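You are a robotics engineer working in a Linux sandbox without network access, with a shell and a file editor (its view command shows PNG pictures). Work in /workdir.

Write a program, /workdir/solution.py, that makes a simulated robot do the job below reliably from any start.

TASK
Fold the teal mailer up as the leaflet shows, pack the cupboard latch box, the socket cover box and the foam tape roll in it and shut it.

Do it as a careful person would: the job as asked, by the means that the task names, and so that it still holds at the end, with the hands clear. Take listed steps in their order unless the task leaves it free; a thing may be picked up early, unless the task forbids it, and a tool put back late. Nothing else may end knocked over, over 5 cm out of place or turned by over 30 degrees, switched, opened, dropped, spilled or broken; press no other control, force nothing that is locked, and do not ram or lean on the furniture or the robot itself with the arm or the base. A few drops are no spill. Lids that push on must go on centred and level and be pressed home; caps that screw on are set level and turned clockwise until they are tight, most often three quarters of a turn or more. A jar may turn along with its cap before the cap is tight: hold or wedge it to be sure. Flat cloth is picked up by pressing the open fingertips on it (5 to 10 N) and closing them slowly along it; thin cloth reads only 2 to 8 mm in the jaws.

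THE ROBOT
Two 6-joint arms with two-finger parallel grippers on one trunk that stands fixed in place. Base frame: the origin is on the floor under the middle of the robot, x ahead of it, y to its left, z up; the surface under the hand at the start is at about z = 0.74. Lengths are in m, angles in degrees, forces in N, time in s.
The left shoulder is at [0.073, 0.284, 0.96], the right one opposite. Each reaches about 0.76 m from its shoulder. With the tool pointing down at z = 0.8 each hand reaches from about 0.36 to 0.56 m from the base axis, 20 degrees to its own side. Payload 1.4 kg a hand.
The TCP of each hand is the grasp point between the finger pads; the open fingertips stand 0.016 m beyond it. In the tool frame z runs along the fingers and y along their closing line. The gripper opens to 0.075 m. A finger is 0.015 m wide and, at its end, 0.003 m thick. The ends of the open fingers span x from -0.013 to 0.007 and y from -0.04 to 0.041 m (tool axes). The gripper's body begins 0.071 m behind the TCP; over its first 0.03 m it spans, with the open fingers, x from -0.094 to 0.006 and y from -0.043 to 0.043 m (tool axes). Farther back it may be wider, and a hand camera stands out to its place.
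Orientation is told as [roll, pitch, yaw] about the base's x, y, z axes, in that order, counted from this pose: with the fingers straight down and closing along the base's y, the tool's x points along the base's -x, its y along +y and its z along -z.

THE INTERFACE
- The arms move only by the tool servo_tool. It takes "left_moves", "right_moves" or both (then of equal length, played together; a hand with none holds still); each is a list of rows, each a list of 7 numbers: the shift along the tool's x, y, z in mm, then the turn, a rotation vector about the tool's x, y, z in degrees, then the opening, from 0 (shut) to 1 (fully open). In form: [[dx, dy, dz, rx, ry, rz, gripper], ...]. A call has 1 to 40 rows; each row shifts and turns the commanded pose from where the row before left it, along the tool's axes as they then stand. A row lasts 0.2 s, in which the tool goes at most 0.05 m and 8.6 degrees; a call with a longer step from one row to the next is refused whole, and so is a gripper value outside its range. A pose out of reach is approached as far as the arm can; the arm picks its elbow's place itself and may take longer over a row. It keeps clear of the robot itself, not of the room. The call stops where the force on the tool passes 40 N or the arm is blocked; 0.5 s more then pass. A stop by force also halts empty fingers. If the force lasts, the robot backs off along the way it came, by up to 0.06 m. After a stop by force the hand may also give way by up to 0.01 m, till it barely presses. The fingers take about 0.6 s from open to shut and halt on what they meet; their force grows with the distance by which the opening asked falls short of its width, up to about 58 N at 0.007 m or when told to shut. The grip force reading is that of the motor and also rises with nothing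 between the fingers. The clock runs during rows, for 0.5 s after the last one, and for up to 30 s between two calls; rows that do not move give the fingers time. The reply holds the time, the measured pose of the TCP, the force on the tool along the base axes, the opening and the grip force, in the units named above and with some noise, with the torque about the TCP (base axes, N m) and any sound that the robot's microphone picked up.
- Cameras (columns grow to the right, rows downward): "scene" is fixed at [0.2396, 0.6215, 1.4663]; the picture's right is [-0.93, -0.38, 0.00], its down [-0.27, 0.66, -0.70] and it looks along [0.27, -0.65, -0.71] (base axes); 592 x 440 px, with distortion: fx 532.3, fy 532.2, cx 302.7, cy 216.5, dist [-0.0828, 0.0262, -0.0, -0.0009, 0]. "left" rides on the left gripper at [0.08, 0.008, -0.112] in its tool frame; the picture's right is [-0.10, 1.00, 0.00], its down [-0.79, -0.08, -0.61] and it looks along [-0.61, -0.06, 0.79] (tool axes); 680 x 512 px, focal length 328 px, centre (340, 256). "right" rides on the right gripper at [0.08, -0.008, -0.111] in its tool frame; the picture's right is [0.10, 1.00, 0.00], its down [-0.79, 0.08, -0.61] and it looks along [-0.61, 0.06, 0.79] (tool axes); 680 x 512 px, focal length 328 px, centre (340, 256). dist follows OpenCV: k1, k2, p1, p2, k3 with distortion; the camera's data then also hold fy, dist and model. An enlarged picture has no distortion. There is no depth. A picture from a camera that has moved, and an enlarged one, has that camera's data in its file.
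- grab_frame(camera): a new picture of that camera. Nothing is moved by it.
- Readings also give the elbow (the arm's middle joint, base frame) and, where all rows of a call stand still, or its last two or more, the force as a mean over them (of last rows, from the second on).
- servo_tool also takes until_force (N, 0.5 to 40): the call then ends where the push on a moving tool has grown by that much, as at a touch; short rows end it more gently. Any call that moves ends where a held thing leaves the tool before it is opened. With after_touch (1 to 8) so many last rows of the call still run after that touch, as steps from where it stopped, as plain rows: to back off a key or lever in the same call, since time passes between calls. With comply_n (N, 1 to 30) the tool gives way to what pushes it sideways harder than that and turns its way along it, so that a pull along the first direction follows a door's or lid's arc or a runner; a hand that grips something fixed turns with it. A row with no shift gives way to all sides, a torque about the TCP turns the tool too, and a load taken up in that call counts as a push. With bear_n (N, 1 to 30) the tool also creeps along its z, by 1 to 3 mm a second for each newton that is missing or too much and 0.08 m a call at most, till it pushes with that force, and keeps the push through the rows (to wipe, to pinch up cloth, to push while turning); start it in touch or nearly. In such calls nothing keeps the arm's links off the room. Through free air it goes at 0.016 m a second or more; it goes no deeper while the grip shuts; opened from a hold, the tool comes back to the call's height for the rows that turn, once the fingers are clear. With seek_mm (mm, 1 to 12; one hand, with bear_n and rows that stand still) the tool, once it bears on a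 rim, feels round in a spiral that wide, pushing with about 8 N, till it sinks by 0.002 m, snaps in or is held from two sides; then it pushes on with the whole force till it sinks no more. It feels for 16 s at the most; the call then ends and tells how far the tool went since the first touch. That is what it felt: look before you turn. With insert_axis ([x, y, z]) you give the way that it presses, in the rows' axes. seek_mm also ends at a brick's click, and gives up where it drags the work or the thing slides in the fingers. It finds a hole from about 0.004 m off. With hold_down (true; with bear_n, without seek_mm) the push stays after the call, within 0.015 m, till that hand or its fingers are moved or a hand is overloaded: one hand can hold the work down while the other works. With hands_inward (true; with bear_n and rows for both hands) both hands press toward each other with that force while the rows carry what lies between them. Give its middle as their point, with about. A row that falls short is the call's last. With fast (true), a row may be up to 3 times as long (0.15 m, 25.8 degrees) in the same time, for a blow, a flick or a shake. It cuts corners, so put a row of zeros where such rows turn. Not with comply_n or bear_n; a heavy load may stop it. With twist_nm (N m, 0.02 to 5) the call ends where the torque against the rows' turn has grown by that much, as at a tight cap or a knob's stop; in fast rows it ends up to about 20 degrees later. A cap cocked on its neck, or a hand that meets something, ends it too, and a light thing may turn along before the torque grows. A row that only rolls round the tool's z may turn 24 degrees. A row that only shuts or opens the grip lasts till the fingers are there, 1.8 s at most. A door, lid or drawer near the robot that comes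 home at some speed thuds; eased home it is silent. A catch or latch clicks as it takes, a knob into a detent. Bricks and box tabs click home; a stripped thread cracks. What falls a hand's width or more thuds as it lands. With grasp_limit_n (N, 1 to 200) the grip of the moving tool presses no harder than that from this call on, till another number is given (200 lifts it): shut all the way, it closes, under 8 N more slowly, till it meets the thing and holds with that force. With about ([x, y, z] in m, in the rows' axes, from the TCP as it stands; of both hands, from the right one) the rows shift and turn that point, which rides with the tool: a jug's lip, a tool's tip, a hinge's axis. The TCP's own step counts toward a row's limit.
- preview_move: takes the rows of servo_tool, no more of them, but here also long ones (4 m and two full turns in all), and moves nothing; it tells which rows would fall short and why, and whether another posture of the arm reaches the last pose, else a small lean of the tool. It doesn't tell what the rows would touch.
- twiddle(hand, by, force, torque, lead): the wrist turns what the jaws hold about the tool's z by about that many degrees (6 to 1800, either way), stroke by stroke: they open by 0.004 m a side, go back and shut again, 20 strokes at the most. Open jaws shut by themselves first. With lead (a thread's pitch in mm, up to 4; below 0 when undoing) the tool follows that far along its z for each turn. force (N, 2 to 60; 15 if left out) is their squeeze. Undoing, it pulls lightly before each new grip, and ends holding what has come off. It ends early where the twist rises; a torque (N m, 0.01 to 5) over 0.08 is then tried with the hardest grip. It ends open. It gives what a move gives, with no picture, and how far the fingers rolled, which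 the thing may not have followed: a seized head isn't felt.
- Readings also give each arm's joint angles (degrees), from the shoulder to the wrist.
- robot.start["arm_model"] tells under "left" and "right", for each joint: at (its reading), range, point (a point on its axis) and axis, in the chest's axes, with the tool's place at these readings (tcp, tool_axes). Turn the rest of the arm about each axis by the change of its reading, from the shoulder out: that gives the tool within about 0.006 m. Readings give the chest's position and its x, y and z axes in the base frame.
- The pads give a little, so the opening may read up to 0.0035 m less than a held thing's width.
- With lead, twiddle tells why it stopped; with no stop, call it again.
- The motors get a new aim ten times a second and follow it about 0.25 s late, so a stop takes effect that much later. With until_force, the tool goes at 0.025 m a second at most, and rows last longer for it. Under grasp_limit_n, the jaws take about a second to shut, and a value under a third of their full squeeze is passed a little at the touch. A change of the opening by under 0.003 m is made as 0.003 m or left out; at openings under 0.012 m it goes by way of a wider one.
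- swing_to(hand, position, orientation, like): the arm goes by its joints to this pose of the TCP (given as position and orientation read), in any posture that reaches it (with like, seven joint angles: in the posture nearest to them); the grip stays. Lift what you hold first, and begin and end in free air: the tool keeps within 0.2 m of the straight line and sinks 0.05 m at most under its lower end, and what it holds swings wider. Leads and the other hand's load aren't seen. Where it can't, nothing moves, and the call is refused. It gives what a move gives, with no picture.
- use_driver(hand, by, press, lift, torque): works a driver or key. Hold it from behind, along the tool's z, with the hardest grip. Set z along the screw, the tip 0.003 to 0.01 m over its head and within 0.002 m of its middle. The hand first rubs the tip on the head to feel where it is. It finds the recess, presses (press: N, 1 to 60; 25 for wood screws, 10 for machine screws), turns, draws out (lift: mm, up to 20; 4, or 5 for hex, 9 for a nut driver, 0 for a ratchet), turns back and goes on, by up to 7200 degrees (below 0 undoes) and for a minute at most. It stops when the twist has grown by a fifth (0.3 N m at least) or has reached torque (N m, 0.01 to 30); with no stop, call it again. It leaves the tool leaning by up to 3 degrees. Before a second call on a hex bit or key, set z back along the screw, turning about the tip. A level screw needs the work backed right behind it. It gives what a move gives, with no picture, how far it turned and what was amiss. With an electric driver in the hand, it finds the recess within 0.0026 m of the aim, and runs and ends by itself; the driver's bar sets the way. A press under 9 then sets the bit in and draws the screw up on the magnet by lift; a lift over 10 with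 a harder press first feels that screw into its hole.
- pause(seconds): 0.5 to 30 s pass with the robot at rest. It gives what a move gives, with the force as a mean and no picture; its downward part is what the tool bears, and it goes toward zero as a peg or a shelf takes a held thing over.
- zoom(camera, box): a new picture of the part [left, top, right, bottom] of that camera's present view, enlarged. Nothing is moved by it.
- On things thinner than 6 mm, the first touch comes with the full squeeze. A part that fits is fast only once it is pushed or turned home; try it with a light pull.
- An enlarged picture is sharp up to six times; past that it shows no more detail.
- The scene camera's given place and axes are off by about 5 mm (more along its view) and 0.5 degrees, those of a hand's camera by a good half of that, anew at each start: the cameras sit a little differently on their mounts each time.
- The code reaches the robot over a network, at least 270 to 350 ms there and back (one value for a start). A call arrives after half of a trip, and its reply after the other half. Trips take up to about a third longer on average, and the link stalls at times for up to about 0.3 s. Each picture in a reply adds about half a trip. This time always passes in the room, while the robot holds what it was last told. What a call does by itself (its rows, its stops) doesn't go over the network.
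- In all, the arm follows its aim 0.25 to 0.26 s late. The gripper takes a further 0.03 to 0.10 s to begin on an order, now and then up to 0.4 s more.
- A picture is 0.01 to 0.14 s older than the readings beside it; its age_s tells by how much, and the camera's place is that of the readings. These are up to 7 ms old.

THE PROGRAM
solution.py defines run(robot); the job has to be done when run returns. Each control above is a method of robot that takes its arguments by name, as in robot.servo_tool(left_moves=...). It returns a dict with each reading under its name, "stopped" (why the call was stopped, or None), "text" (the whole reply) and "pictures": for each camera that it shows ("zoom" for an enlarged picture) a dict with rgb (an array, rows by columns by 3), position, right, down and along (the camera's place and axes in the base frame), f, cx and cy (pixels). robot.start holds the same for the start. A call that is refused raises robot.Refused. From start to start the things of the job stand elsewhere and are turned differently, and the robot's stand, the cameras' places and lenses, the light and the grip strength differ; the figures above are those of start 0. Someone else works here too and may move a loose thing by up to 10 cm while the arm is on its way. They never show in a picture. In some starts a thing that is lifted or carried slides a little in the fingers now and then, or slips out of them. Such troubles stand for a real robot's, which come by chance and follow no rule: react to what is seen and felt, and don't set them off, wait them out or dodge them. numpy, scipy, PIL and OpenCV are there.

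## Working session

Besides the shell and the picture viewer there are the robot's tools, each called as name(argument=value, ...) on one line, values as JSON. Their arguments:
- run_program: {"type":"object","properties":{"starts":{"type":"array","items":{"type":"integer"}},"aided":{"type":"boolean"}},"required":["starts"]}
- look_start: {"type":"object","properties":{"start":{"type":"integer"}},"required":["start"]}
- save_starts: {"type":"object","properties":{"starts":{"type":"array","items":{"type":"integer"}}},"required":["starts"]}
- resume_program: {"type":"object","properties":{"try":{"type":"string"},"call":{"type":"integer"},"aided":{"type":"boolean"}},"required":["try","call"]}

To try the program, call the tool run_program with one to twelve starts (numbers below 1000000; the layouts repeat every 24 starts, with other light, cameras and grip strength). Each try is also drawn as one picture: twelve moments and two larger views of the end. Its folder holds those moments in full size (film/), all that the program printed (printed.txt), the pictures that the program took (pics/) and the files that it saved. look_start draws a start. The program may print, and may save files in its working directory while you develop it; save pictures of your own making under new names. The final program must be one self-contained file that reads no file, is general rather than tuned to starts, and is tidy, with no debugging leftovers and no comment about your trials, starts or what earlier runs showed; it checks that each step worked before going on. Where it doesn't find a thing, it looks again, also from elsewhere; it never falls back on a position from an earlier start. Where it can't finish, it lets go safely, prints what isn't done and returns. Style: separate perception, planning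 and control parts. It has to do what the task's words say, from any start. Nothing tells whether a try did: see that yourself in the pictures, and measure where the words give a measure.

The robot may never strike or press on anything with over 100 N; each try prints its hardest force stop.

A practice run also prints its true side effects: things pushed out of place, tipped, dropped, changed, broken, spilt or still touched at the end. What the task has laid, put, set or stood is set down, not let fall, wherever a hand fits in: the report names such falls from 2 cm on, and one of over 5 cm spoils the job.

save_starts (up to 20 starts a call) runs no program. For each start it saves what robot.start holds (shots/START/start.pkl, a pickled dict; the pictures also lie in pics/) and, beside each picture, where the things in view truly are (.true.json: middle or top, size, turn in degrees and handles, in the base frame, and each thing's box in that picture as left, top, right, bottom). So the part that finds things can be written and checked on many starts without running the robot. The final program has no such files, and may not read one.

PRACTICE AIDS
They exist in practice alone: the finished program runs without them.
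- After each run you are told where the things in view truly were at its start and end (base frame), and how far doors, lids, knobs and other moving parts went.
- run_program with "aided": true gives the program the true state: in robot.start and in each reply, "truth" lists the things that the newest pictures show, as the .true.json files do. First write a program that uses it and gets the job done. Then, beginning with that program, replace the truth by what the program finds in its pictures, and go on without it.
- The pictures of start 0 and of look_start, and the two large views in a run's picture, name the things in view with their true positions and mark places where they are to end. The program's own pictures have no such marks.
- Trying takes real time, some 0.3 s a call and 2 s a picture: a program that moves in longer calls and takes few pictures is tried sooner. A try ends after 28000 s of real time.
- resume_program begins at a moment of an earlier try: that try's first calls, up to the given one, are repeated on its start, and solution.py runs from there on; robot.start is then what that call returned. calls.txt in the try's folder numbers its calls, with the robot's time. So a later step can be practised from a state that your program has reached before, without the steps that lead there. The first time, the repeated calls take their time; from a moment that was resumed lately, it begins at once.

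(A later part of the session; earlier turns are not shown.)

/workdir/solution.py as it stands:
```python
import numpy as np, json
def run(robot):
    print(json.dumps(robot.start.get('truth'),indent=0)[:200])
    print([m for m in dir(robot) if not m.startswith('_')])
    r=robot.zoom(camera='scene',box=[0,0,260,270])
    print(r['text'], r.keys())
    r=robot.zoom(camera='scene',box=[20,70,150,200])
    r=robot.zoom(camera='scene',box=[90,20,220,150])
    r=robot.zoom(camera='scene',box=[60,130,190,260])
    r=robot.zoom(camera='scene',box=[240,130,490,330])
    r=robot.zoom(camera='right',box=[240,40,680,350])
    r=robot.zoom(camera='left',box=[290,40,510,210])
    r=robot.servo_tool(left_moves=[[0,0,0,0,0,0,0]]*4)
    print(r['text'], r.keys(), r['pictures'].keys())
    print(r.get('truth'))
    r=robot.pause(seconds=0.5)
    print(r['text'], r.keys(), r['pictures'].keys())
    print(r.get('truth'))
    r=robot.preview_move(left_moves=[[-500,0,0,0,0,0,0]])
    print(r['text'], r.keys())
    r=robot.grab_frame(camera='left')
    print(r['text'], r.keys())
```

```bash
cd /workdir; cat > dev/lib0.py <<'E'
import json, pickle
import numpy as np
import cv2
from scipy.spatial.transform import Rotation as Rot

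DOWN = np.diag([-1.0, 1.0, -1.0])
def rot(axis, deg):
    a = np.asarray({'x': (1,0,0), 'y': (0,1,0), 'z': (0,0,1)}[axis] if isinstance(axis, str) else axis, float)
    return Rot.from_rotvec(a/np.linalg.norm(a)*np.radians(deg)).as_matrix()
def pose(R=None, p=(0,0,0)):
    T = np.eye(4)
    if R is not None: T[:3,:3] = R
    T[:3,3] = p
    return T
def inv(T):
    return pose(T[:3,:3].T, -T[:3,:3].T@T[:3,3])
def ap(T, p):
    return np.asarray(p, float)@T[:3,:3].T + T[:3,3]
def rpy(r):
    return Rot.from_euler('xyz', r, degrees=True).as_matrix()@DOWN
def to_rpy(R):
    return Rot.from_matrix(R@DOWN).as_euler('xyz', degrees=True)
def read_pose(r, h):
    return pose(rpy(r[h+'_orientation']), r[h+'_position'])
def rotvec(R):
    return np.degrees(Rot.from_matrix(R).as_rotvec())
def lerp(A, B, t):
    return pose(A[:3,:3]@Rot.from_rotvec(np.radians(rotvec(A[:3,:3].T@B[:3,:3]))*t).as_matrix(), A[:3,3]*(1-t)+B[:3,3]*t)
def row(A, B, g):
    D = inv(A)@B
    return [*map(float, D[:3,3]*1000), *map(float, rotvec(D[:3,:3])), float(g)]
def line(A, B, step=0.03, turn=8.0):
    D = inv(A)@B
    n = int(max(1, np.ceil(np.linalg.norm(D[:3,3])/step), np.ceil(np.linalg.norm(rotvec(D[:3,:3]))/turn)))
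    return [lerp(A, B, (i+1)/n) for i in range(n)]
def fmt(T):
    return f"{np.round(T[:3,3]*1000,1)} {np.round(to_rpy(T[:3,:3]),1)}"
E
cat > dev/exp1.py <<'E'
def run(robot):
    r = robot.start
    cmd = {h: read_pose(r, h) for h in ('left','right')}
    def go(h, T, g=1, **k):
        P = [cmd[h]]+line(cmd[h], T)
        rows = [row(a,b,g) for a,b in zip(P,P[1:])]
        r = robot.servo_tool(**{h+'_moves': rows}, **k)
        cmd[h] = T
        print(h, 'cmd', fmt(T), 'got', fmt(read_pose(r,h)), r[h+'_wrist_force'], r['stopped'], r['time'])
        return r
    go('left', pose(rpy([0,0,0]), [0.25,0.40,0.95]))
    go('right', pose(rpy([0,0,0]), [0.20,-0.50,0.95]))
    robot.grab_frame(camera='scene')
    for b in ([245,130,365,220],[245,180,365,270],[320,130,440,220],[320,180,440,270],[370,120,490,210],[370,190,490,280],[340,240,460,330]):
        robot.zoom(camera='scene', box=b)
    # servo semantics: small steps
    T = cmd['left']
    for i in range(6):
        T = pose(p=[0.002,0,0])@T
        go('left', T)
    for i in range(6):
        T = pose(p=[0,0,-0.002])@T
        go('left', T)
    for i in range(6):
        T = pose(p=[0,0,0.002])@T
        go('left', T)
    for i in range(6):
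        T = pose(p=[0,-0.002,0])@T
        go('left', T)
    # touch the table
    go('left', pose(rpy([0,0,0]), [0.45,0.33,0.78]), 0)
    r = go('left', pose(rpy([0,0,0]), [0.45,0.33,0.73]), 0, until_force=4)
    print(r['text'])
    r = robot.pause(seconds=0.5); print(fmt(read_pose(r,'left')), r['left_mean force'])
    for i in range(8):
        r = robot.servo_tool(left_moves=[[0,0,2,0,0,0,0]]); print(fmt(read_pose(r,'left')), r['left_wrist_force'], r['stopped'])
    for i in range(12):
        r = robot.servo_tool(left_moves=[[0,0,-2,0,0,0,0]]); print(fmt(read_pose(r,'left')), r['left_wrist_force'], r['stopped'])
E
cat dev/lib0.py dev/exp1.py > solution.py
```

```text
(no output)
```

run_program(starts=[0])

```text
start 0: the program ran to its end; ended at 59 s after 57 calls; force stops 0; side effects: none; picture: runs/005_start0/film.png
truly, at the start (base frame, m): teal mailer middle [0.33, -0.142, 0.741], turned -84.0 degrees; cupboard latch box middle [0.353, 0.232, 0.749], turned -51.0 degrees; teal mailer inside top [0.334, -0.141, 0.743], turned -84.0 degrees; socket cover box middle [0.511, -0.332, 0.748], turned -111.0 degrees; foam tape roll middle [0.357, -0.535, 0.748], turned -3.0 degrees; teal mailer left front ear middle [0.228, -0.039, 0.741], turned to -0.0 degrees (shut 90.0, open 0.0); teal mailer left outer wall middle [0.315, -0.013, 0.741], turned to -0.0 degrees (shut 90.0, open 0.0); teal mailer left wall top middle [0.31, 0.027, 0.741], turned to 0.0 degrees (shut 90.0, open 0.0); teal mailer left inner wall middle [0.306, 0.066, 0.741], turned to 0.0 degrees (shut 90.0, open 0.0); teal mailer front wall middle [0.24, -0.152, 0.741], turned to 0.0 degrees (shut 90.0, open 0.0); teal mailer left back ear middle [0.405, -0.019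, 0.741], turned to 0.0 degrees (shut 90.0, open 0.0); teal mailer right front ear middle [0.254, -0.265, 0.741], turned to -0.0 degrees (shut 90.0, open 0.0); teal mailer right outer wall middle [0.344, -0.271, 0.741], turned to -0.0 degrees (shut 90.0, open 0.0); teal mailer right wall top middle [0.349, -0.311, 0.741], turned to 0.0 degrees (shut 90.0, open 0.0); teal mailer back wall middle [0.42, -0.132, 0.741], turned to -0.0 degrees (shut 90.0, open 0.0); teal mailer right inner wall middle [0.353, -0.35, 0.741], turned to 0.0 degrees (shut 90.0, open 0.0)
truly, at the end (base frame, m): teal mailer middle [0.33, -0.142, 0.741], turned -84.0 degrees; cupboard latch box middle [0.353, 0.232, 0.749], turned -51.0 degrees; teal mailer inside top [0.334, -0.141, 0.743], turned -84.0 degrees; socket cover box middle [0.511, -0.332, 0.748], turned -111.0 degrees; foam tape roll middle [0.357, -0.535, 0.748], turned -3.0 degrees; teal mailer right inner wall middle [0.353, -0.35, 0.741], turned to 0.0 degrees (shut 90.0, open 0.0); teal mailer left inner wall middle [0.306, 0.066, 0.741], turned to 0.0 degrees (shut 90.0, open 0.0); teal mailer right front ear middle [0.254, -0.265, 0.741], turned to -0.0 degrees (shut 90.0, open 0.0); teal mailer right wall top middle [0.349, -0.311, 0.741], turned to 0.0 degrees (shut 90.0, open 0.0); teal mailer left wall top middle [0.31, 0.027, 0.741], turned to 0.0 degrees (shut 90.0, open 0.0); teal mailer right outer wall middle [0.344, -0.271, 0.741], turned to -0.0 degrees (shut 90.0, open 0.0); teal mailer left lid wing middle [0.495, -0.013, 0.741], turned to 0.0 degrees (shut 90.0, open 0.0); teal mailer left back ear middle [0.405, -0.019, 0.741], turned to 0.0 degrees (shut 90.0, open 0.0); teal mailer left outer wall middle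 [0.315, -0.013, 0.741], turned to -0.0 degrees (shut 90.0, open 0.0); teal mailer right back ear middle [0.431, -0.245, 0.741], turned to 0.0 degrees (shut 90.0, open 0.0); teal mailer front wall middle [0.24, -0.152, 0.741], turned to 0.0 degrees (shut 90.0, open 0.0)
truly, parts that move: teal mailer left front ear turns from 90 (shut) to 0 (open) degrees: -0 at the start, -0 to -0 on the way, -0 at the end; teal mailer left outer wall turns from 90 (shut) to 0 (open) degrees: -0 at the start, -0 to -0 on the way, -0 at the end; teal mailer left wall top turns from 90 (shut) to 0 (open) degrees: 0 at the start, 0 to 0 on the way, 0 at the end; teal mailer left inner wall turns from 90 (shut) to 0 (open) degrees: 0 at the start, 0 to 0 on the way, 0 at the end; teal mailer front wall turns from 90 (shut) to 0 (open) degrees: 0 at the start, 0 to 0 on the way, 0 at the end; teal mailer left back ear turns from 90 (shut) to 0 (open) degrees: 0 at the start, 0 to 0 on the way, 0 at the end; teal mailer right front ear turns from 90 (shut) to 0 (open) degrees: -0 at the start, -0 to -0 on the way, -0 at the end; teal mailer right outer wall turns from 90 (shut) to 0 (open) degrees: -0 at the start, -0 to -0 on the way, -0 at the end
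. 330. 780.] [0. 0. 0.] got [447.2 334.5 783. ] [ 0.3  0.4 -0.1] [-11.0, -1.2, 1.6] None 35.8
left cmd [450. 330. 730.] [0. 0. 0.] got [448.1 333.6 755.6] [ 0.4  0.  -0.2] [2.7, -0.4, 0.7] stopped in row 2 (left hand): the force on the tool changed by as much as was asked; the commanded pose now lies on the row's line, as far along as the tool got 38.2
time: 38.2
left_position: [0.4481, 0.3336, 0.7556]
left_orientation: [0.4, 0.0, -0.2]
left_wrist_force: [2.7, -0.4, 0.7]
left_torque: [0.08, 0.04, -0.04]
left_width: 0.0
left_grip_force: 43.0
left_joint angles: [-4.3, 49.5, 0.0, 86.8, 43.7, 90.4, -4.5]
left_elbow: [0.28, 0.3158, 1.132]
right_position: [0.1977, -0.498, 0.9498]
right_orientation: [0.0, 0.3, 0.0]
right_wrist_force: [0.3, 1.2, 1.0]
right_torque: [0.0, -0.03, -0.01]
right_width: 0.075
right_grip_force: 0.1
right_joint angles: [-47.3, -0.1, 0.0, 111.6, 68.7, 90.2, -47.3]
right_elbow: [0.073, -0.3148, 1.2241]
left joints allow a turn about the tool's z of: [110.0, -120.0]
chest position: [-0.0001, 0.0001, 0.9601]
chest axes: [[1.0, 0.0, 0.0], [0.0, 1.0, 0.0], [0.0, 0.0, 1.0]]
stopped in row 2 (left hand): the force on the tool changed by as much as was asked; the commanded pose now lies on the row's line, as far along as the tool got
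[448.1 333.4 755.5] [ 0.4  0.  -0.3] [2.34, 0.52, 0.21]
[448.1 333.2 755.4] [ 0.4  0.  -0.3] [0.9, 0.0, 1.5] None
[448.1 333.3 755.4] [ 0.4  0.  -0.3] [-0.5, 0.4, 1.1] None
[448.2 333.3 755.3] [ 0.4  0.2 -0.3] [-5.3, 0.1, 3.7] None
[448.2 333.3 755.2] [ 0.4  0.2 -0.3] [-2.1, 0.4, 3.8] None
[448.2 334.3 755. ] [ 0.2  0.3 -0.1] [-8.3, -0.1, 6.0] None
[448.3 334.4 755. ] [ 0.3  0.3 -0.2] [0.7, 0.5, 7.8] None
[448.3 333.4 755. ] [ 0.3  0.3 -0.3] [-4.0, -0.3, 6.1] None
[448.3 333.2 754.9] [ 0.3  0.3 -0.3] [-4.4, 0.6, 9.2] None
[448.3 333.3 755.2] [ 0.3  0.3 -0.3] [-3.7, 0.6, 6.8] None
[448.3 333.3 755.2] [ 0.3  0.3 -0.3] [-4.2, 0.4, 5.6] None
[448.3 333.3 755.3] [ 0.3  0.3 -0.3] [-2.3, 0.1, 3.8] None
[448.3 333.1 755.4] [ 0.3  0.3 -0.3] [-3.1, 0.4, 3.8] None
[448.3 333.2 755.5] [ 0.3  0.3 -0.3] [-1.5, -0.2, 2.1] None
[448.3 333.1 755.5] [ 0.3  0.3 -0.3] [1.2, 0.0, 1.2] None
[448.4 333.1 755.7] [ 0.3  0.3 -0.3] [-0.5, 0.8, 0.1] None
[448.4 333.1 755.6] [ 0.3  0.3 -0.3] [0.5, 1.0, 1.1] None
[448.3 333.  755.6] [ 0.3  0.3 -0.3] [-0.7, 0.0, -0.1] None
[448.4 333.  755.8] [ 0.3  0.3 -0.3] [-0.9, 1.6, -0.9] None
[448.4 332.9 756.2] [ 0.3  0.4 -0.3] [-0.4, 0.2, -0.8] None
[448.1 332.8 757.4] [ 0.3  0.4 -0.3] [1.4, 1.1, -2.4] None
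```

```bash
cd /workdir; d=$(ls -d runs/* | tail -1); cat $d/printed.txt; ls $d/pics
```

```text
left cmd [250. 400. 950.] [0. 0. 0.] got [251.  403.3 949.5] [0.7 0.5 0.1] [-3.4, -2.8, -0.6] None 3.5
right cmd [ 200. -500.  950.] [0. 0. 0.] got [ 197.5 -497.6  949.4] [0.1 0.4 0.1] [-1.8, 3.2, -1.5] None 5.9
left cmd [252. 400. 950.] [0. 0. 0.] got [252.1 402.7 949.9] [ 0.7  0.5 -0.1] [-3.0, -1.2, -0.8] None 10.4
left cmd [254. 400. 950.] [0. 0. 0.] got [253.4 403.6 950.1] [0.7 0.5 0. ] [-6.1, -2.0, -2.8] None 11.4
left cmd [256. 400. 950.] [0. 0. 0.] got [254.4 403.  950.1] [ 0.7  0.4 -0.1] [-1.9, -0.3, -1.0] None 12.4
left cmd [258. 400. 950.] [0. 0. 0.] got [256.5 402.1 950.6] [ 0.7  0.4 -0.1] [-2.2, -0.5, -0.9] None 13.4
left cmd [260. 400. 950.] [0. 0. 0.] got [257.9 402.3 950.1] [ 0.7  0.4 -0.1] [-5.9, -1.1, -0.5] None 14.4
left cmd [262. 400. 950.] [0. 0. 0.] got [260.1 402.1 950.4] [ 0.7  0.4 -0.2] [-6.8, -1.9, -3.0] None 15.4
left cmd [262. 400. 948.] [0. 0. 0.] got [261.2 402.8 950.2] [ 0.8  0.1 -0.1] [-0.1, 1.0, 2.0] None 16.4
left cmd [262. 400. 946.] [0. 0. 0.] got [261.3 402.8 947.4] [0.9 0.  0. ] [1.6, -0.2, 3.9] None 17.4
left cmd [262. 400. 944.] [0. 0. 0.] got [261.6 401.9 946.2] [ 0.9 -0.  -0.2] [-0.8, -0.4, 1.6] None 18.3
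left cmd [262. 400. 942.] [0. 0. 0.] got [260.5 401.4 943.6] [ 0.8  0.2 -0.1] [-2.0, 0.4, 1.0] None 19.3
left cmd [262. 400. 940.] [0. 0. 0.] got [261.5 401.8 942.5] [ 0.8  0.1 -0.1] [0.4, 0.6, 0.6] None 20.3
left cmd [262. 400. 938.] [0. 0. 0.] got [261.3 401.8 939.7] [ 0.9 -0.  -0.2] [0.4, 0.4, 1.6] None 21.3
left cmd [262. 400. 940.] [0. 0. 0.] got [260.9 402.1 939.9] [ 0.8  0.  -0.1] [-0.6, -0.9, -1.2] None 22.3
left cmd [262. 400. 942.] [0. 0. 0.] got [261.  401.7 941.2] [ 0.8  0.1 -0.1] [-1.7, -0.2, -1.4] None 23.3
left cmd [262. 400. 944.] [0. 0. 0.] got [260.8 402.1 943.3] [ 0.8  0.1 -0.1] [-0.4, -0.5, -0.8] None 24.3
left cmd [262. 400. 946.] [0. 0. 0.] got [261.3 401.8 945.4] [ 0.8  0.1 -0.1] [-0.7, -0.2, -1.9] None 25.3
left cmd [262. 400. 948.] [0. 0. 0.] got [261.4 402.2 947.3] [ 0.8  0.1 -0.1] [-0.8, -0.9, -2.0] None 26.3
left cmd [262. 400. 950.] [0. 0. 0.] got [260.8 401.5 947.7] [ 0.7  0.3 -0.1] [-1.6, 0.2, -1.7] None 27.3
left cmd [262. 398. 950.] [0. 0. 0.] got [261.3 400.8 947.5] [ 0.7  0.3 -0.1] [-0.3, 0.0, -1.4] None 28.3
left cmd [262. 396. 950.] [0. 0. 0.] got [261.7 399.2 947.9] [ 0.7  0.2 -0.2] [0.6, 1.0, -1.2] None 29.3
left cmd [262. 394. 950.] [0. 0. 0.] got [262.8 397.6 948.5] [ 0.8  0.  -0.2] [0.3, 1.1, -0.2] None 30.2
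left cmd [262. 392. 950.] [0. 0. 0.] got [262.6 395.2 948.7] [ 0.7  0.2 -0.2] [0.7, 0.9, -0.3] None 31.2
left cmd [262. 390. 950.] [0. 0. 0.] got [262.8 394.1 948.9] [ 0.7  0.2 -0.2] [0.2, 0.8, -0.5] None 32.2
left cmd [262. 388. 950.] [0. 0. 0.] got [263.6 393.3 949.7] [ 0.8  0.  -0.2] [1.1, 0.9, 0.2] None 33.2
left cmd [450. 330. 780.] [0. 0. 0.] got [447.2 334.5 783. ] [ 0.3  0.4 -0.1] [-11.0, -1.2, 1.6] None 35.8
left cmd [450. 330. 730.] [0. 0. 0.] got [448.1 333.6 755.6] [ 0.4  0.  -0.2] [2.7, -0.4, 0.7] stopped in row 2 (left hand): the force on the tool changed by as much as was asked; the commanded pose now lies on the row's line, as far along as the tool got 38.2
time: 38.2
left_position: [0.4481, 0.3336, 0.7556]
left_orientation: [0.4, 0.0, -0.2]
left_wrist_force: [2.7, -0.4, 0.7]
left_torque: [0.08, 0.04, -0.04]
left_width: 0.0
left_grip_force: 43.0
left_joint angles: [-4.3, 49.5, 0.0, 86.8, 43.7, 90.4, -4.5]
left_elbow: [0.28, 0.3158, 1.132]
right_position: [0.1977, -0.498, 0.9498]
right_orientation: [0.0, 0.3, 0.0]
right_wrist_force: [0.3, 1.2, 1.0]
right_torque: [0.0, -0.03, -0.01]
right_width: 0.075
right_grip_force: 0.1
right_joint angles: [-47.3, -0.1, 0.0, 111.6, 68.7, 90.2, -47.3]
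right_elbow: [0.073, -0.3148, 1.2241]
left joints allow a turn about the tool's z of: [110.0, -120.0]
chest position: [-0.0001, 0.0001, 0.9601]
chest axes: [[1.0, 0.0, 0.0], [0.0, 1.0, 0.0], [0.0, 0.0, 1.0]]
stopped in row 2 (left hand): the force on the tool changed by as much as was asked; the commanded pose now lies on the row's line, as far along as the tool got
[448.1 333.4 755.5] [ 0.4  0.  -0.3] [2.34, 0.52, 0.21]
[448.1 333.2 755.4] [ 0.4  0.  -0.3] [0.9, 0.0, 1.5] None
[448.1 333.3 755.4] [ 0.4  0.  -0.3] [-0.5, 0.4, 1.1] None
[448.2 333.3 755.3] [ 0.4  0.2 -0.3] [-5.3, 0.1, 3.7] None
[448.2 333.3 755.2] [ 0.4  0.2 -0.3] [-2.1, 0.4, 3.8] None
[448.2 334.3 755. ] [ 0.2  0.3 -0.1] [-8.3, -0.1, 6.0] None
[448.3 334.4 755. ] [ 0.3  0.3 -0.2] [0.7, 0.5, 7.8] None
[448.3 333.4 755. ] [ 0.3  0.3 -0.3] [-4.0, -0.3, 6.1] None
[448.3 333.2 754.9] [ 0.3  0.3 -0.3] [-4.4, 0.6, 9.2] None
[448.3 333.3 755.2] [ 0.3  0.3 -0.3] [-3.7, 0.6, 6.8] None
[448.3 333.3 755.2] [ 0.3  0.3 -0.3] [-4.2, 0.4, 5.6] None
[448.3 333.3 755.3] [ 0.3  0.3 -0.3] [-2.3, 0.1, 3.8] None
[448.3 333.1 755.4] [ 0.3  0.3 -0.3] [-3.1, 0.4, 3.8] None
[448.3 333.2 755.5] [ 0.3  0.3 -0.3] [-1.5, -0.2, 2.1] None
[448.3 333.1 755.5] [ 0.3  0.3 -0.3] [1.2, 0.0, 1.2] None
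[448.4 333.1 755.7] [ 0.3  0.3 -0.3] [-0.5, 0.8, 0.1] None
[448.4 333.1 755.6] [ 0.3  0.3 -0.3] [0.5, 1.0, 1.1] None
[448.3 333.  755.6] [ 0.3  0.3 -0.3] [-0.7, 0.0, -0.1] None
[448.4 333.  755.8] [ 0.3  0.3 -0.3] [-0.9, 1.6, -0.9] None
[448.4 332.9 756.2] [ 0.3  0.4 -0.3] [-0.4, 0.2, -0.8] None
[448.1 332.8 757.4] [ 0.3  0.4 -0.3] [1.4, 1.1, -2.4] None
000_left.json
000_left.png
000_right.json
000_right.png
000_scene.json
000_scene.png
004_scene.json
004_scene.png
005_zoom.json
005_zoom.png
006_zoom.json
006_zoom.png
007_zoom.json
007_zoom.png
008_zoom.json
008_zoom.png
009_zoom.json
009_zoom.png
010_zoom.json
010_zoom.png
011_zoom.json
011_zoom.png
```

```bash
cd /workdir; cat > dev/ortho.py <<'E'
import json,numpy as np,cv2,sys
def load(p):
    c=json.load(open(p+'.json')); c['rgb']=cv2.imread(p+'.png')[:,:,::-1].copy(); return c
def proj(c,P):
    R=np.array([c['right'],c['down'],c['along']]); Q=(P-np.array(c['position']))@R.T
    x,y=Q[...,0]/Q[...,2],Q[...,1]/Q[...,2]
    if 'dist' in c:
        k1,k2,p1,p2,k3=c['dist']; r2=x*x+y*y; s=1+k1*r2+k2*r2*r2+k3*r2**3
        x,y=x*s+2*p1*x*y+p2*(r2+2*x*x), y*s+p1*(r2+2*y*y)+2*p2*x*y
    return np.stack([c['f']*x+c['cx'],c.get('fy',c['f'])*y+c['cy']],-1)
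if __name__=='__main__':
    S=3.0
    X,Y=np.meshgrid(np.arange(-150,320,1/S),np.arange(270,-270,-1/S))
    a=np.radians(6.4)
    P=np.stack([0.33+(X*np.cos(a)-Y*np.sin(a))/1000,-0.142+(X*np.sin(a)+Y*np.cos(a))/1000,0*X+0.743],-1)
    acc=np.zeros(X.shape+(3,)); w=np.zeros(X.shape)+1e-9
    for i in range(5,12):
        c=load(f'runs/005_start0/pics/{i:03d}_zoom'); uv=proj(c,P).astype(np.float32)
        im=cv2.remap(c['rgb'],uv[...,0],uv[...,1],cv2.INTER_CUBIC)
        m=np.clip(np.minimum(np.minimum(uv[...,0],590-uv[...,0]),np.minimum(uv[...,1],442-uv[...,1])),0,50)
        acc+=im*m[...,None]; w+=m
    im=np.clip(acc/w[...,None]*1.5,0,255).astype(np.uint8)
    cv2.imwrite('dev/ortho_raw.png',im[:,:,::-1])
    for x in range(-140,320,20):
        cv2.line(im,(int((x+150)*S),0),(int((x+150)*S),15),(255,255,0)); cv2.putText(im,str(x),(int((x+150)*S)-12,28),0,0.4,(255,255,0))
    for y in range(-260,270,20):
        cv2.line(im,(0,int((270-y)*S)),(15,int((270-y)*S)),(255,255,0)); cv2.putText(im,str(y),(18,int((270-y)*S)+4),0,0.4,(255,255,0))
    cv2.imwrite('dev/a.png',im[:,:,::-1])
E
python3 dev/ortho.py
```

```text
(no output)
```

View /workdir/dev/a.png

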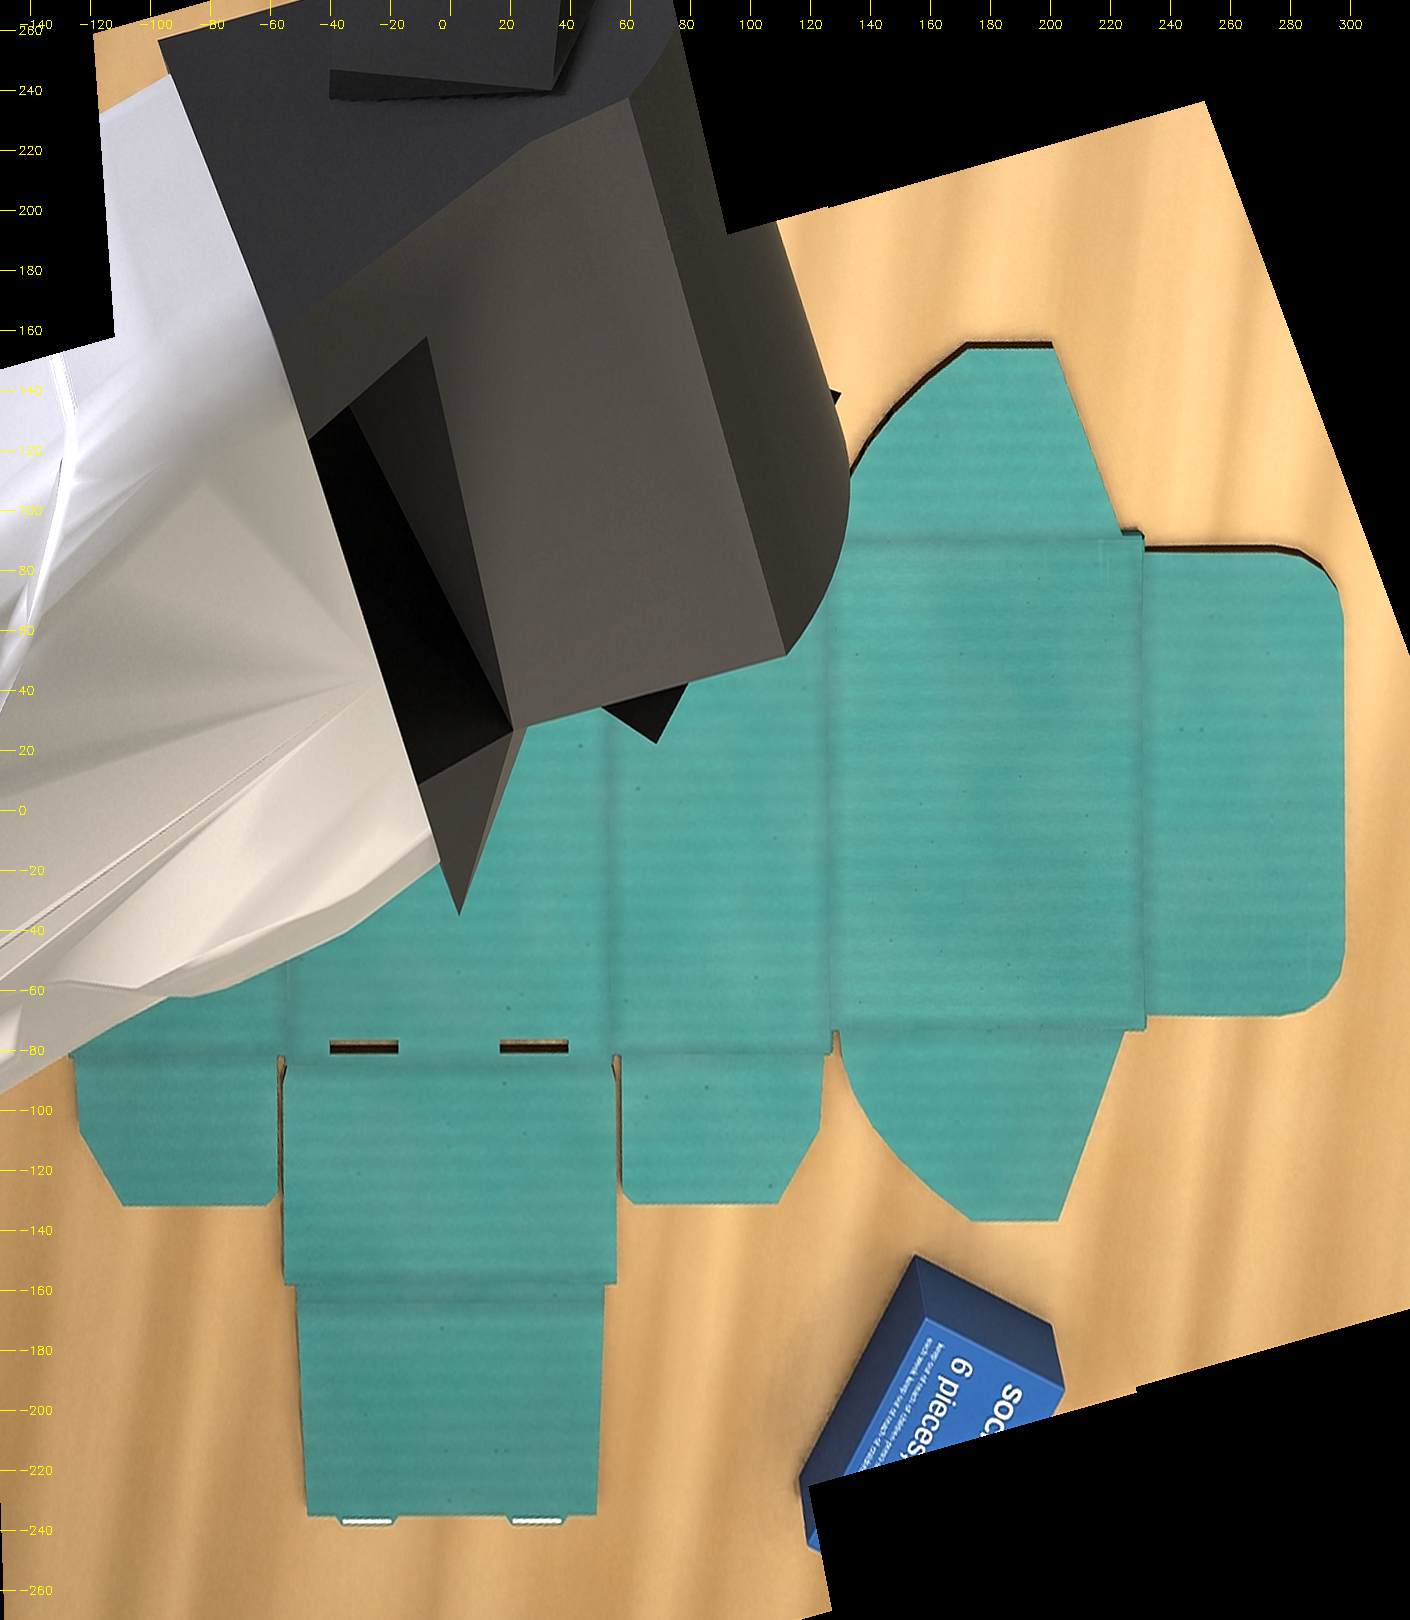

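```bash
cd /workdir; python3 -m pip list 2>/dev/null | head -40; cat >> dev/lib0.py <<'E'

class Kin:
    """Arm kinematics in the base frame. Angles: yaw, shoulder, elbow, wrist pitch, wrist side, roll."""
    def __init__(self, model, chest):
        use = [0,1,3,4,5,6]
        self.at = np.array(model['at'])[use]
        self.range = np.array(model['range'])[use]
        self.point = np.array(model['point'])[use]+chest
        self.axis = np.array(model['axis'])[use]
        self.axis /= np.linalg.norm(self.axis,axis=1)[:,None]
        A = np.array(model['tool_axes']).T
        U,_,V = np.linalg.svd(A)
        self.T0 = pose(U@V, np.array(model['tcp'])+chest)
    def chain(self, q):
        T = np.eye(4); pts=[]; axes=[]
        for p,a,d in zip(self.point,self.axis,np.radians(np.asarray(q)-self.at)):
            pts.append(T[:3,:3]@p+T[:3,3]); axes.append(T[:3,:3]@a)
            R = cv2.Rodrigues(a*d)[0]
            T = T@pose(R, p-R@p)
        return T@self.T0, np.array(pts), np.array(axes)
    def fk(self, q): return self.chain(q)[0]
    def jac(self, q):
        T,p,a = self.chain(q)
        return T, np.vstack([np.cross(a,T[:3,3]-p).T, a.T])
    def ik(self, G, q):
        q = np.array(q,float); W = np.array([1,1,1,.2,.2,.2])
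        for _ in range(60):
            T,J = self.jac(q)
            e = np.r_[G[:3,3]-T[:3,3], cv2.Rodrigues(G[:3,:3]@T[:3,:3].T)[0].ravel()]*W
            if np.linalg.norm(e)<1e-4: break
            J = J*W[:,None]
            d = np.degrees(np.linalg.solve(J.T@J+1e-5*np.eye(6), J.T@e))
            q = np.clip(q+d*min(1,20/np.abs(d).max()), *self.range.T)
        return q, np.linalg.norm(e)
def joints(r,h): return np.array(r[h+'_joint angles'])[[0,1,3,4,5,6]]
E
cat > dev/t.py <<'E'
exec(open('dev/lib0.py').read())
s=pickle.load(open('shots/0/start.pkl','rb')); s1=pickle.load(open('shots/6/start.pkl','rb'))
for h in('left','right'):
    k=Kin(s['arm_model'][h],np.array(s['chest position']))
    print(fmt(k.fk(joints(s1,h))),fmt(read_pose(s1,h)))
    T,p,a=k.chain([0,0,90,90,90,0]); print(fmt(T)); print(np.round(p,4)); print(np.round(a,3))
c=s['pictures']['scene']
k=Kin(s['arm_model']['right'],np.array(s['chest position']))
for name,(x,y,z) in {'side':(c['down'],-c['along'],-c['right']),'side2':(-c['down'],c['along'],-c['right']),'front':(-c['along'],-c['down'],-c['right']),'back':(c['along'],c['down'],-c['right'])}.items():
    R=np.array([x,y,z]).T; print(name,np.linalg.det(R),k.ik(pose(R,[0.56,-0.1,1.0]),[20,0,100,0,90,0]))
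E
python3 dev/t.py
```

```text
[294.1 405.5 950.6] [1.  0.8 0.1] [294.7 405.6 950.7] [1.1 0.7 0.2]
[ 280.9  300.1 1043.8] [-0.  0.  0.]
[[0.0599 0.3001 0.9192]
 [0.08   0.3001 0.9601]
 [0.0799 0.3001 1.2241]
 [0.3249 0.3    1.284 ]
 [0.3644 0.3001 1.21  ]
 [0.3249 0.3001 1.1747]]
[[ 0.  0. -1.]
 [-0.  1.  0.]
 [-0.  1.  0.]
 [-0.  1.  0.]
 [ 1.  0. -0.]
 [ 0. -0.  1.]]
[ 212.5 -512.8  974.3] [-1.   0.4 -0.1] [ 212.6 -513.   974.2] [-1.1  0.4 -0.1]
[ 280.9 -299.9 1043.8] [0. 0. 0.]
[[ 0.0599 -0.2999  0.9192]
 [ 0.0799 -0.2998  0.9601]
 [ 0.0799 -0.2999  1.2241]
 [ 0.325  -0.2998  1.2841]
 [ 0.3644 -0.2999  1.21  ]
 [ 0.3249 -0.2999  1.1748]]
[[ 0.  0.  1.]
 [-0.  1.  0.]
 [-0.  1. -0.]
 [-0.  1.  0.]
 [-1. -0. -0.]
 [-0.  0. -1.]]
side 1.0001176297680001 (array([ 16.74889948,  21.72225051, 125.80158049, -57.52632725,
        84.44394981,  45.46474971]), np.float64(9.410081687279618e-05))
side2 1.0001176297680001 (array([  26.61895346,   33.11972553,  128.28809778,  -71.41294944,
         94.31648204, -118.        ]), np.float64(0.05910268344959173))
front 1.0001176297680001 (array([ 16.55959067,  33.35061225, 128.07326844, -71.42842734,
        84.25419372, 118.        ]), np.float64(0.062427713485790425))
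back 1.0001176297680001 (array([ 26.30896538,  21.49693606, 125.97194531, -57.47150314,
        94.00690775, -44.53511779]), np.float64(4.034379812419453e-08))
```

```bash
cd /workdir; cat >> dev/lib0.py <<'E'

HANDS=('left','right')
class Bot:
    def __init__(self, robot):
        self.robot=robot; self.r=robot.start
        self.cmd={h:read_pose(self.r,h) for h in HANDS}
        self.g={h:1.0 for h in HANDS}
    def play(self, paths, grips=None, quiet=False, **k):
        """paths: hand -> list of poses, one a row"""
        n=max(len(p) for p in paths.values())
        for h in paths:
            if grips and h in grips: self.g[h]=grips[h]
        for i in range(0,n,40):
            a={}
            for h,P in paths.items():
                P=[self.cmd[h]]+(list(P)+[P[-1]]*n)[i:min(n,i+40)]
                a[h+'_moves']=[row(x,y,self.g[h]) for x,y in zip(P,P[1:])]
                self.cmd[h]=P[-1]
            self.r=self.robot.servo_tool(**a,**k)
            if self.r['stopped']:
                print('STOPPED',self.r['stopped'])
                for h in paths: self.cmd[h]=read_pose(self.r,h)
                break
        if not quiet:
            for h in paths:
                print(f"t={self.r['time']} {h[0]} cmd {fmt(self.cmd[h])} d {np.round((read_pose(self.r,h)-self.cmd[h])[:3,3]*1000,1)} F {self.r[h+'_wrist_force']} w {self.r[h+'_width']}", [v for k_,v in self.r.items() if 'sound' in k_ or 'hear' in k_])
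        return self.r
    def go(self, h, *Ts, g=None, step=0.03, turn=8.0, **k):
        P=[self.cmd[h]]
        for T in Ts: P+=line(P[-1],T,step,turn)
        return self.play({h:P[1:]}, None if g is None else {h:g}, **k)
    def grip(self,h,g,n=4): return self.play({h:[self.cmd[h]]*n},{h:g})
    def truth(self, cam='scene', box=None):
        r=self.robot.grab_frame(camera=cam) if box is None else self.robot.zoom(camera=cam,box=box)
        self.last=r
        return self.show(r)
    def show(self,r):
        T={t['name']:t for t in r.get('truth',[])}
        m=T.get('teal mailer',{})
        print('   TRUTH',m.get('centre'),m.get('yaw'),m.get('tilt'),{''.join(w[0] for w in n.split()[2:]):t['now'] for n,t in T.items() if 'now' in t and abs(t['now'])>0.5})
        return T
def mailer_frame(T):
    m=T['teal mailer']
    yaw=m['yaw']+90
    for a,b in (('teal mailer left outer wall','teal mailer right outer wall'),):
        if a in T and b in T:
            d=np.array(T[a]['pivot'])-T[b]['pivot']; y2=np.degrees(np.arctan2(d[1],d[0]))-90
            yaw+=((y2-yaw+180)%360-180)/2
    return pose(rot('z',yaw),[*m['centre'][:2],0.74])
def tip(p, r=(0,0,0)):
    """pose of the TCP that puts the fingertips at p (mm), with orientation r"""
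    R=rpy(r) if np.ndim(r)==1 else r
    return pose(R, np.array(p)/1000-R@[0,0,0.016])
E
cat > dev/exp2.py <<'E'
def run(robot):
    b=Bot(robot)
    M=mailer_frame(b.show(robot.start))
    c=robot.start['pictures']['scene']
    b.go('left',pose(rpy([0,0,0]),[0.10,0.50,0.95]))
    def box(p,s):
        q=(np.array(p)-c['position'])@np.array([c['right'],c['down'],c['along']]).T
        u,v=c['f']*q[0]/q[2]+c['cx'],c['f']*q[1]/q[2]+c['cy']
        return [int(u-s),int(v-s*.75),int(u+s),int(v+s*.75)]
    P=np.array([0.56,-0.0,1.02])
    home=b.cmd['right']
    for x,y,z in ((c['down'],-c['along'],-c['right']),(c['along'],c['down'],-c['right'])):
        U,_,V=np.linalg.svd(np.array([x,y,z]).T); R=U@V
        b.go('right',pose(R,P),g=0)
        robot.zoom(camera='scene',box=box(P-R[:,2]*0.11,125))
        robot.zoom(camera='scene',box=box(P-R[:,2]*0.03,55))
    b.grip('right',1)
    robot.zoom(camera='scene',box=box(P-R[:,2]*0.03,55))
    b.go('right',home,g=0)
    # crease test
    b.go('left',M@tip([0,20,150]),g=0)
    b.go('left',M@tip([0,20,20]),M@tip([0,20,-10]),step=0.01)
    r=(20,0,0)
    b.go('right',M@tip([0,-265,60],r))
    b.go('right',M@tip([0,-262,-3],r),step=0.01)
    b.truth('right')
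    b.go('right',M@tip([0,-232,-1],r),step=0.005)
    b.truth('right')
    b.go('right',M@tip([0,-228,25],r),step=0.005)
    b.truth('right'); b.truth()
    b.go('right',M@tip([0,-200,30],r),step=0.005)
    b.truth('right'); b.truth()
    b.go('right',M@tip([0,-160,40],r),step=0.01)
    b.truth('right'); b.truth()
    b.go('right',M@tip([0,-260,40],r),step=0.02)
    b.truth('right'); b.truth()
E
cat dev/lib0.py dev/exp2.py > solution.py
```

```text
(no output)
```

run_program(starts=[0], aided=true)

```text
start 0: the program ran to its end; ended at 41 s after 29 calls; force stops 0; side effects: none; picture: runs/006_start0/film.png
truly, at the start (base frame, m): teal mailer middle [0.33, -0.142, 0.741], turned -84.0 degrees; cupboard latch box middle [0.353, 0.232, 0.749], turned -51.0 degrees; teal mailer inside top [0.334, -0.141, 0.743], turned -84.0 degrees; socket cover box middle [0.511, -0.332, 0.748], turned -111.0 degrees; foam tape roll middle [0.357, -0.535, 0.748], turned -3.0 degrees; teal mailer left front ear middle [0.228, -0.039, 0.741], turned to -0.0 degrees (shut 90.0, open 0.0); teal mailer left outer wall middle [0.315, -0.013, 0.741], turned to -0.0 degrees (shut 90.0, open 0.0); teal mailer left wall top middle [0.31, 0.027, 0.741], turned to 0.0 degrees (shut 90.0, open 0.0); teal mailer left inner wall middle [0.306, 0.066, 0.741], turned to 0.0 degrees (shut 90.0, open 0.0); teal mailer front wall middle [0.24, -0.152, 0.741], turned to 0.0 degrees (shut 90.0, open 0.0); teal mailer left back ear middle [0.405, -0.019, 0.741], turned to 0.0 degrees (shut 90.0, open 0.0); teal mailer right front ear middle [0.254, -0.265, 0.741], turned to -0.0 degrees (shut 90.0, open 0.0); teal mailer right outer wall middle [0.344, -0.271, 0.741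], turned to -0.0 degrees (shut 90.0, open 0.0); teal mailer right wall top middle [0.349, -0.311, 0.741], turned to 0.0 degrees (shut 90.0, open 0.0); teal mailer back wall middle [0.42, -0.132, 0.741], turned to -0.0 degrees (shut 90.0, open 0.0); teal mailer right inner wall middle [0.353, -0.35, 0.741], turned to 0.0 degrees (shut 90.0, open 0.0)
truly, at the end (base frame, m): teal mailer middle [0.329, -0.138, 0.741], turned -84.0 degrees; cupboard latch box middle [0.353, 0.232, 0.749], turned -51.0 degrees; teal mailer inside top [0.333, -0.138, 0.743], turned -84.0 degrees; socket cover box middle [0.511, -0.332, 0.748], turned -111.0 degrees; foam tape roll middle [0.357, -0.535, 0.748], turned -3.0 degrees; teal mailer right inner wall middle [0.351, -0.346, 0.741], turned to 0.0 degrees (shut 90.0, open 0.0); teal mailer right wall top middle [0.347, -0.307, 0.742], turned to -0.0 degrees (shut 90.0, open 0.0); teal mailer right outer wall middle [0.342, -0.267, 0.742], turned to 0.0 degrees (shut 90.0, open 0.0); teal mailer right back ear middle [0.429, -0.242, 0.742], turned to 0.0 degrees (shut 90.0, open 0.0); teal mailer right front ear middle [0.252, -0.261, 0.742], turned to 0.0 degrees (shut 90.0, open 0.0); teal mailer right lid wing middle [0.518, -0.228, 0.742], turned to 0.0 degrees (shut 90.0, open 0.0); teal mailer back wall middle [0.419, -0.129, 0.741], turned to 0.0 degrees (shut 90.0, open 0.0); teal mailer front wall middle [0.239, -0.147, 0.742], turned to 0.0 degrees (shut 90.0, open 0.0); teal mailer lid middle [0.508, -0.12, 0.742], turned to 0.0 degrees (shut 90.0, open 0.0); teal mailer left inner wall middle [0.308, 0.07, 0.742], turned to 0.0 degrees (shut 90.0, open 0.0); teal mailer left wall top middle [0.312, 0.031, 0.742],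 turned to -0.0 degrees (shut 90.0, open 0.0)
truly, parts that move: teal mailer left front ear turns from 90 (shut) to 0 (open) degrees: -0 at the start, -0 to -0 on the way, 0 at the end; teal mailer left outer wall turns from 90 (shut) to 0 (open) degrees: -0 at the start, -0 to -0 on the way, -0 at the end; teal mailer left wall top turns from 90 (shut) to 0 (open) degrees: 0 at the start, 0 to 0 on the way, -0 at the end; teal mailer left inner wall turns from 90 (shut) to 0 (open) degrees: 0 at the start, 0 to 0 on the way, 0 at the end; teal mailer front wall turns from 90 (shut) to 0 (open) degrees: 0 at the start, 0 to 0 on the way, 0 at the end; teal mailer left back ear turns from 90 (shut) to 0 (open) degrees: 0 at the start, 0 to 0 on the way, 0 at the end; teal mailer right front ear turns from 90 (shut) to 0 (open) degrees: -0 at the start, -0 to -0 on the way, 0 at the end; teal mailer right outer wall turns from 90 (shut) to 0 (open) degrees: -0 at the start, -0 to -0 on the way, 0 at the end
   TRUTH [0.33, -0.142, 0.741] -84.0 0 {}
t=4.5 l cmd [100. 500. 950.] [-0.  0. -0.] d [-3.2  0.4 -1.1] F [-0.3, -5.7, -1.8] w 0.075 []
t=8.3 r cmd [ 560.   -0. 1020.] [ 90.  -44.5 -67.7] d [-2.3 -0.6  0.1] F [-7.2, -5.1, 2.3] w 0.0 []
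t=12.3 r cmd [ 560.   -0. 1020.] [-90.  -45.5 112.3] d [ 0.2 -1.2  0.9] F [-1.7, 0.0, 2.3] w 0.0 []
t=15.2 r cmd [ 560.   -0. 1020.] [-90.  -45.5 112.3] d [ 0.3 -1.   1.7] F [-2.0, -1.6, 0.0] w 0.0745 []
t=19.4 r cmd [ 256.2 -299.   998.5] [ 0.3 -0.1  0.3] d [-0.2 -2.2  0.5] F [4.9, 2.0, 2.3] w 0.0 []
t=21.6 l cmd [ 327.8 -122.1  906. ] [0.  0.  6.2] d [-158.7  438.6   30.6] F [-5.3, 0.3, -2.9] w 0.0 []
t=22.6 l cmd [ 327.8 -122.1  746. ] [0.  0.  6.2] d [-159.   438.6  190.5] F [-0.6, 1.9, -0.1] w 0.0 []
t=25.0 r cmd [ 359.3 -410.9  815. ] [20.   0.   6.2] d [0.4 2.3 2.8] F [-8.3, 5.3, 1.5] w 0.0 []
t=27.2 r cmd [ 359.  -407.9  752. ] [20.   0.   6.2] d [ 0.9 -1.8  5.4] F [-2.3, 1.4, 4.8] w 0.0 []
   TRUTH [0.33, -0.142, 0.741] -84.0 0 {}
t=29.8 r cmd [ 355.7 -378.1  754. ] [20.   0.   6.2] d [ 6.8 -9.2  3.9] F [1.1, -1.8, 3.4] w 0.0 []
   TRUTH [0.33, -0.141, 0.742] -84.0 0 {}
t=32.2 r cmd [ 355.3 -374.1  780. ] [20.   0.   6.2] d [-0.4 -2.6 -2.3] F [1.9, -1.3, -0.7] w 0.0 []
   TRUTH [0.329, -0.138, 0.741] -84.0 0 {}
   TRUTH [0.329, -0.138, 0.741] -84.0 0 {}
t=35.1 r cmd [ 352.3 -346.3  785. ] [20.   0.   6.2] d [-2.7 -1.3 -1.7] F [1.6, -0.8, -1.1] w 0.0 []
   TRUTH [0.329, -0.138, 0.741] -84.0 0 {}
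   TRUTH [0.329, -0.138, 0.741] -84.0 0 {}
t=37.8 r cmd [ 347.9 -306.5  795. ] [20.   0.   6.2] d [-1.3 -0.1 -1. ] F [1.8, -2.2, -0.8] w 0.0 []
   TRUTH [0.329, -0.138, 0.741] -84.0 0 {}
   TRUTH [0.329, -0.138, 0.741] -84.0 0 {}
t=40.4 r cmd [ 358.8 -405.9  795. ] [20.   0.   6.2] d [-0.7  1.5  1.2] F [-7.2, 4.7, 2.0] w 0.0 []
   TRUTH [0.329, -0.138, 0.741] -84.0 0 {}
   TRUTH [0.329, -0.138, 0.741] -84.0 0 {}
```

```bash
cd /workdir; cat > dev/m.py <<'E'
"""montage: python3 dev/m.py RUN cols scale name..."""
import sys,glob,os
from PIL import Image,ImageDraw
run=sys.argv[1]
run=sorted(glob.glob('runs/*'),key=lambda s:int(os.path.basename(s).split('_')[0]))[-1] if run=='-' else glob.glob(f'runs/{int(run):03d}_*')[0]
cols=int(sys.argv[2]); sc=float(sys.argv[3])
fs=[]
for n in sys.argv[4:]:
    if ':' in n:
        a,b=n.split(':'); al=sorted(glob.glob(f'{run}/pics/*.png'),key=lambda s:int(os.path.basename(s).split('_')[0])); fs+=al[int(a) if a else None:int(b) if b else None]
    elif n.isdigit(): fs+=sorted(glob.glob(f'{run}/pics/{int(n):03d}_*.png'))
    else: fs+=sorted(glob.glob(f'{run}/{n}'))
ims=[Image.open(f).convert('RGB') for f in fs]
w=int(max(i.width for i in ims)*sc); h=int(max(i.height for i in ims)*sc)
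out=Image.new('RGB',(w*cols,h*((len(ims)+cols-1)//cols)))
for k,(f,i) in enumerate(zip(fs,ims)):
    i=i.resize((int(i.width*sc),int(i.height*sc)),Image.LANCZOS).point(lambda v:int(255*(v/255)**0.75)); ImageDraw.Draw(i).text((3,3),os.path.basename(f)[:-4],fill='yellow'); out.paste(i,(w*(k%cols),h*(k//cols)))
out.save('dev/a.png'); print(run,len(fs))
E
cat > dev/p.sh <<'E'
d=$(ls -d runs/* | sort -t/ -k2 -n | tail -1); echo $d; cat $d/printed.txt
E
sh dev/p.sh; python3 dev/m.py - 3 1 3:8
```

```text
runs/006_start0
   TRUTH [0.33, -0.142, 0.741] -84.0 0 {}
t=4.5 l cmd [100. 500. 950.] [-0.  0. -0.] d [-3.2  0.4 -1.1] F [-0.3, -5.7, -1.8] w 0.075 []
t=8.3 r cmd [ 560.   -0. 1020.] [ 90.  -44.5 -67.7] d [-2.3 -0.6  0.1] F [-7.2, -5.1, 2.3] w 0.0 []
t=12.3 r cmd [ 560.   -0. 1020.] [-90.  -45.5 112.3] d [ 0.2 -1.2  0.9] F [-1.7, 0.0, 2.3] w 0.0 []
t=15.2 r cmd [ 560.   -0. 1020.] [-90.  -45.5 112.3] d [ 0.3 -1.   1.7] F [-2.0, -1.6, 0.0] w 0.0745 []
t=19.4 r cmd [ 256.2 -299.   998.5] [ 0.3 -0.1  0.3] d [-0.2 -2.2  0.5] F [4.9, 2.0, 2.3] w 0.0 []
t=21.6 l cmd [ 327.8 -122.1  906. ] [0.  0.  6.2] d [-158.7  438.6   30.6] F [-5.3, 0.3, -2.9] w 0.0 []
t=22.6 l cmd [ 327.8 -122.1  746. ] [0.  0.  6.2] d [-159.   438.6  190.5] F [-0.6, 1.9, -0.1] w 0.0 []
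t=25.0 r cmd [ 359.3 -410.9  815. ] [20.   0.   6.2] d [0.4 2.3 2.8] F [-8.3, 5.3, 1.5] w 0.0 []
t=27.2 r cmd [ 359.  -407.9  752. ] [20.   0.   6.2] d [ 0.9 -1.8  5.4] F [-2.3, 1.4, 4.8] w 0.0 []
   TRUTH [0.33, -0.142, 0.741] -84.0 0 {}
t=29.8 r cmd [ 355.7 -378.1  754. ] [20.   0.   6.2] d [ 6.8 -9.2  3.9] F [1.1, -1.8, 3.4] w 0.0 []
   TRUTH [0.33, -0.141, 0.742] -84.0 0 {}
t=32.2 r cmd [ 355.3 -374.1  780. ] [20.   0.   6.2] d [-0.4 -2.6 -2.3] F [1.9, -1.3, -0.7] w 0.0 []
   TRUTH [0.329, -0.138, 0.741] -84.0 0 {}
   TRUTH [0.329, -0.138, 0.741] -84.0 0 {}
t=35.1 r cmd [ 352.3 -346.3  785. ] [20.   0.   6.2] d [-2.7 -1.3 -1.7] F [1.6, -0.8, -1.1] w 0.0 []
   TRUTH [0.329, -0.138, 0.741] -84.0 0 {}
   TRUTH [0.329, -0.138, 0.741] -84.0 0 {}
t=37.8 r cmd [ 347.9 -306.5  795. ] [20.   0.   6.2] d [-1.3 -0.1 -1. ] F [1.8, -2.2, -0.8] w 0.0 []
   TRUTH [0.329, -0.138, 0.741] -84.0 0 {}
   TRUTH [0.329, -0.138, 0.741] -84.0 0 {}
t=40.4 r cmd [ 358.8 -405.9  795. ] [20.   0.   6.2] d [-0.7  1.5  1.2] F [-7.2, 4.7, 2.0] w 0.0 []
   TRUTH [0.329, -0.138, 0.741] -84.0 0 {}
   TRUTH [0.329, -0.138, 0.741] -84.0 0 {}
runs/006_start0 5
```

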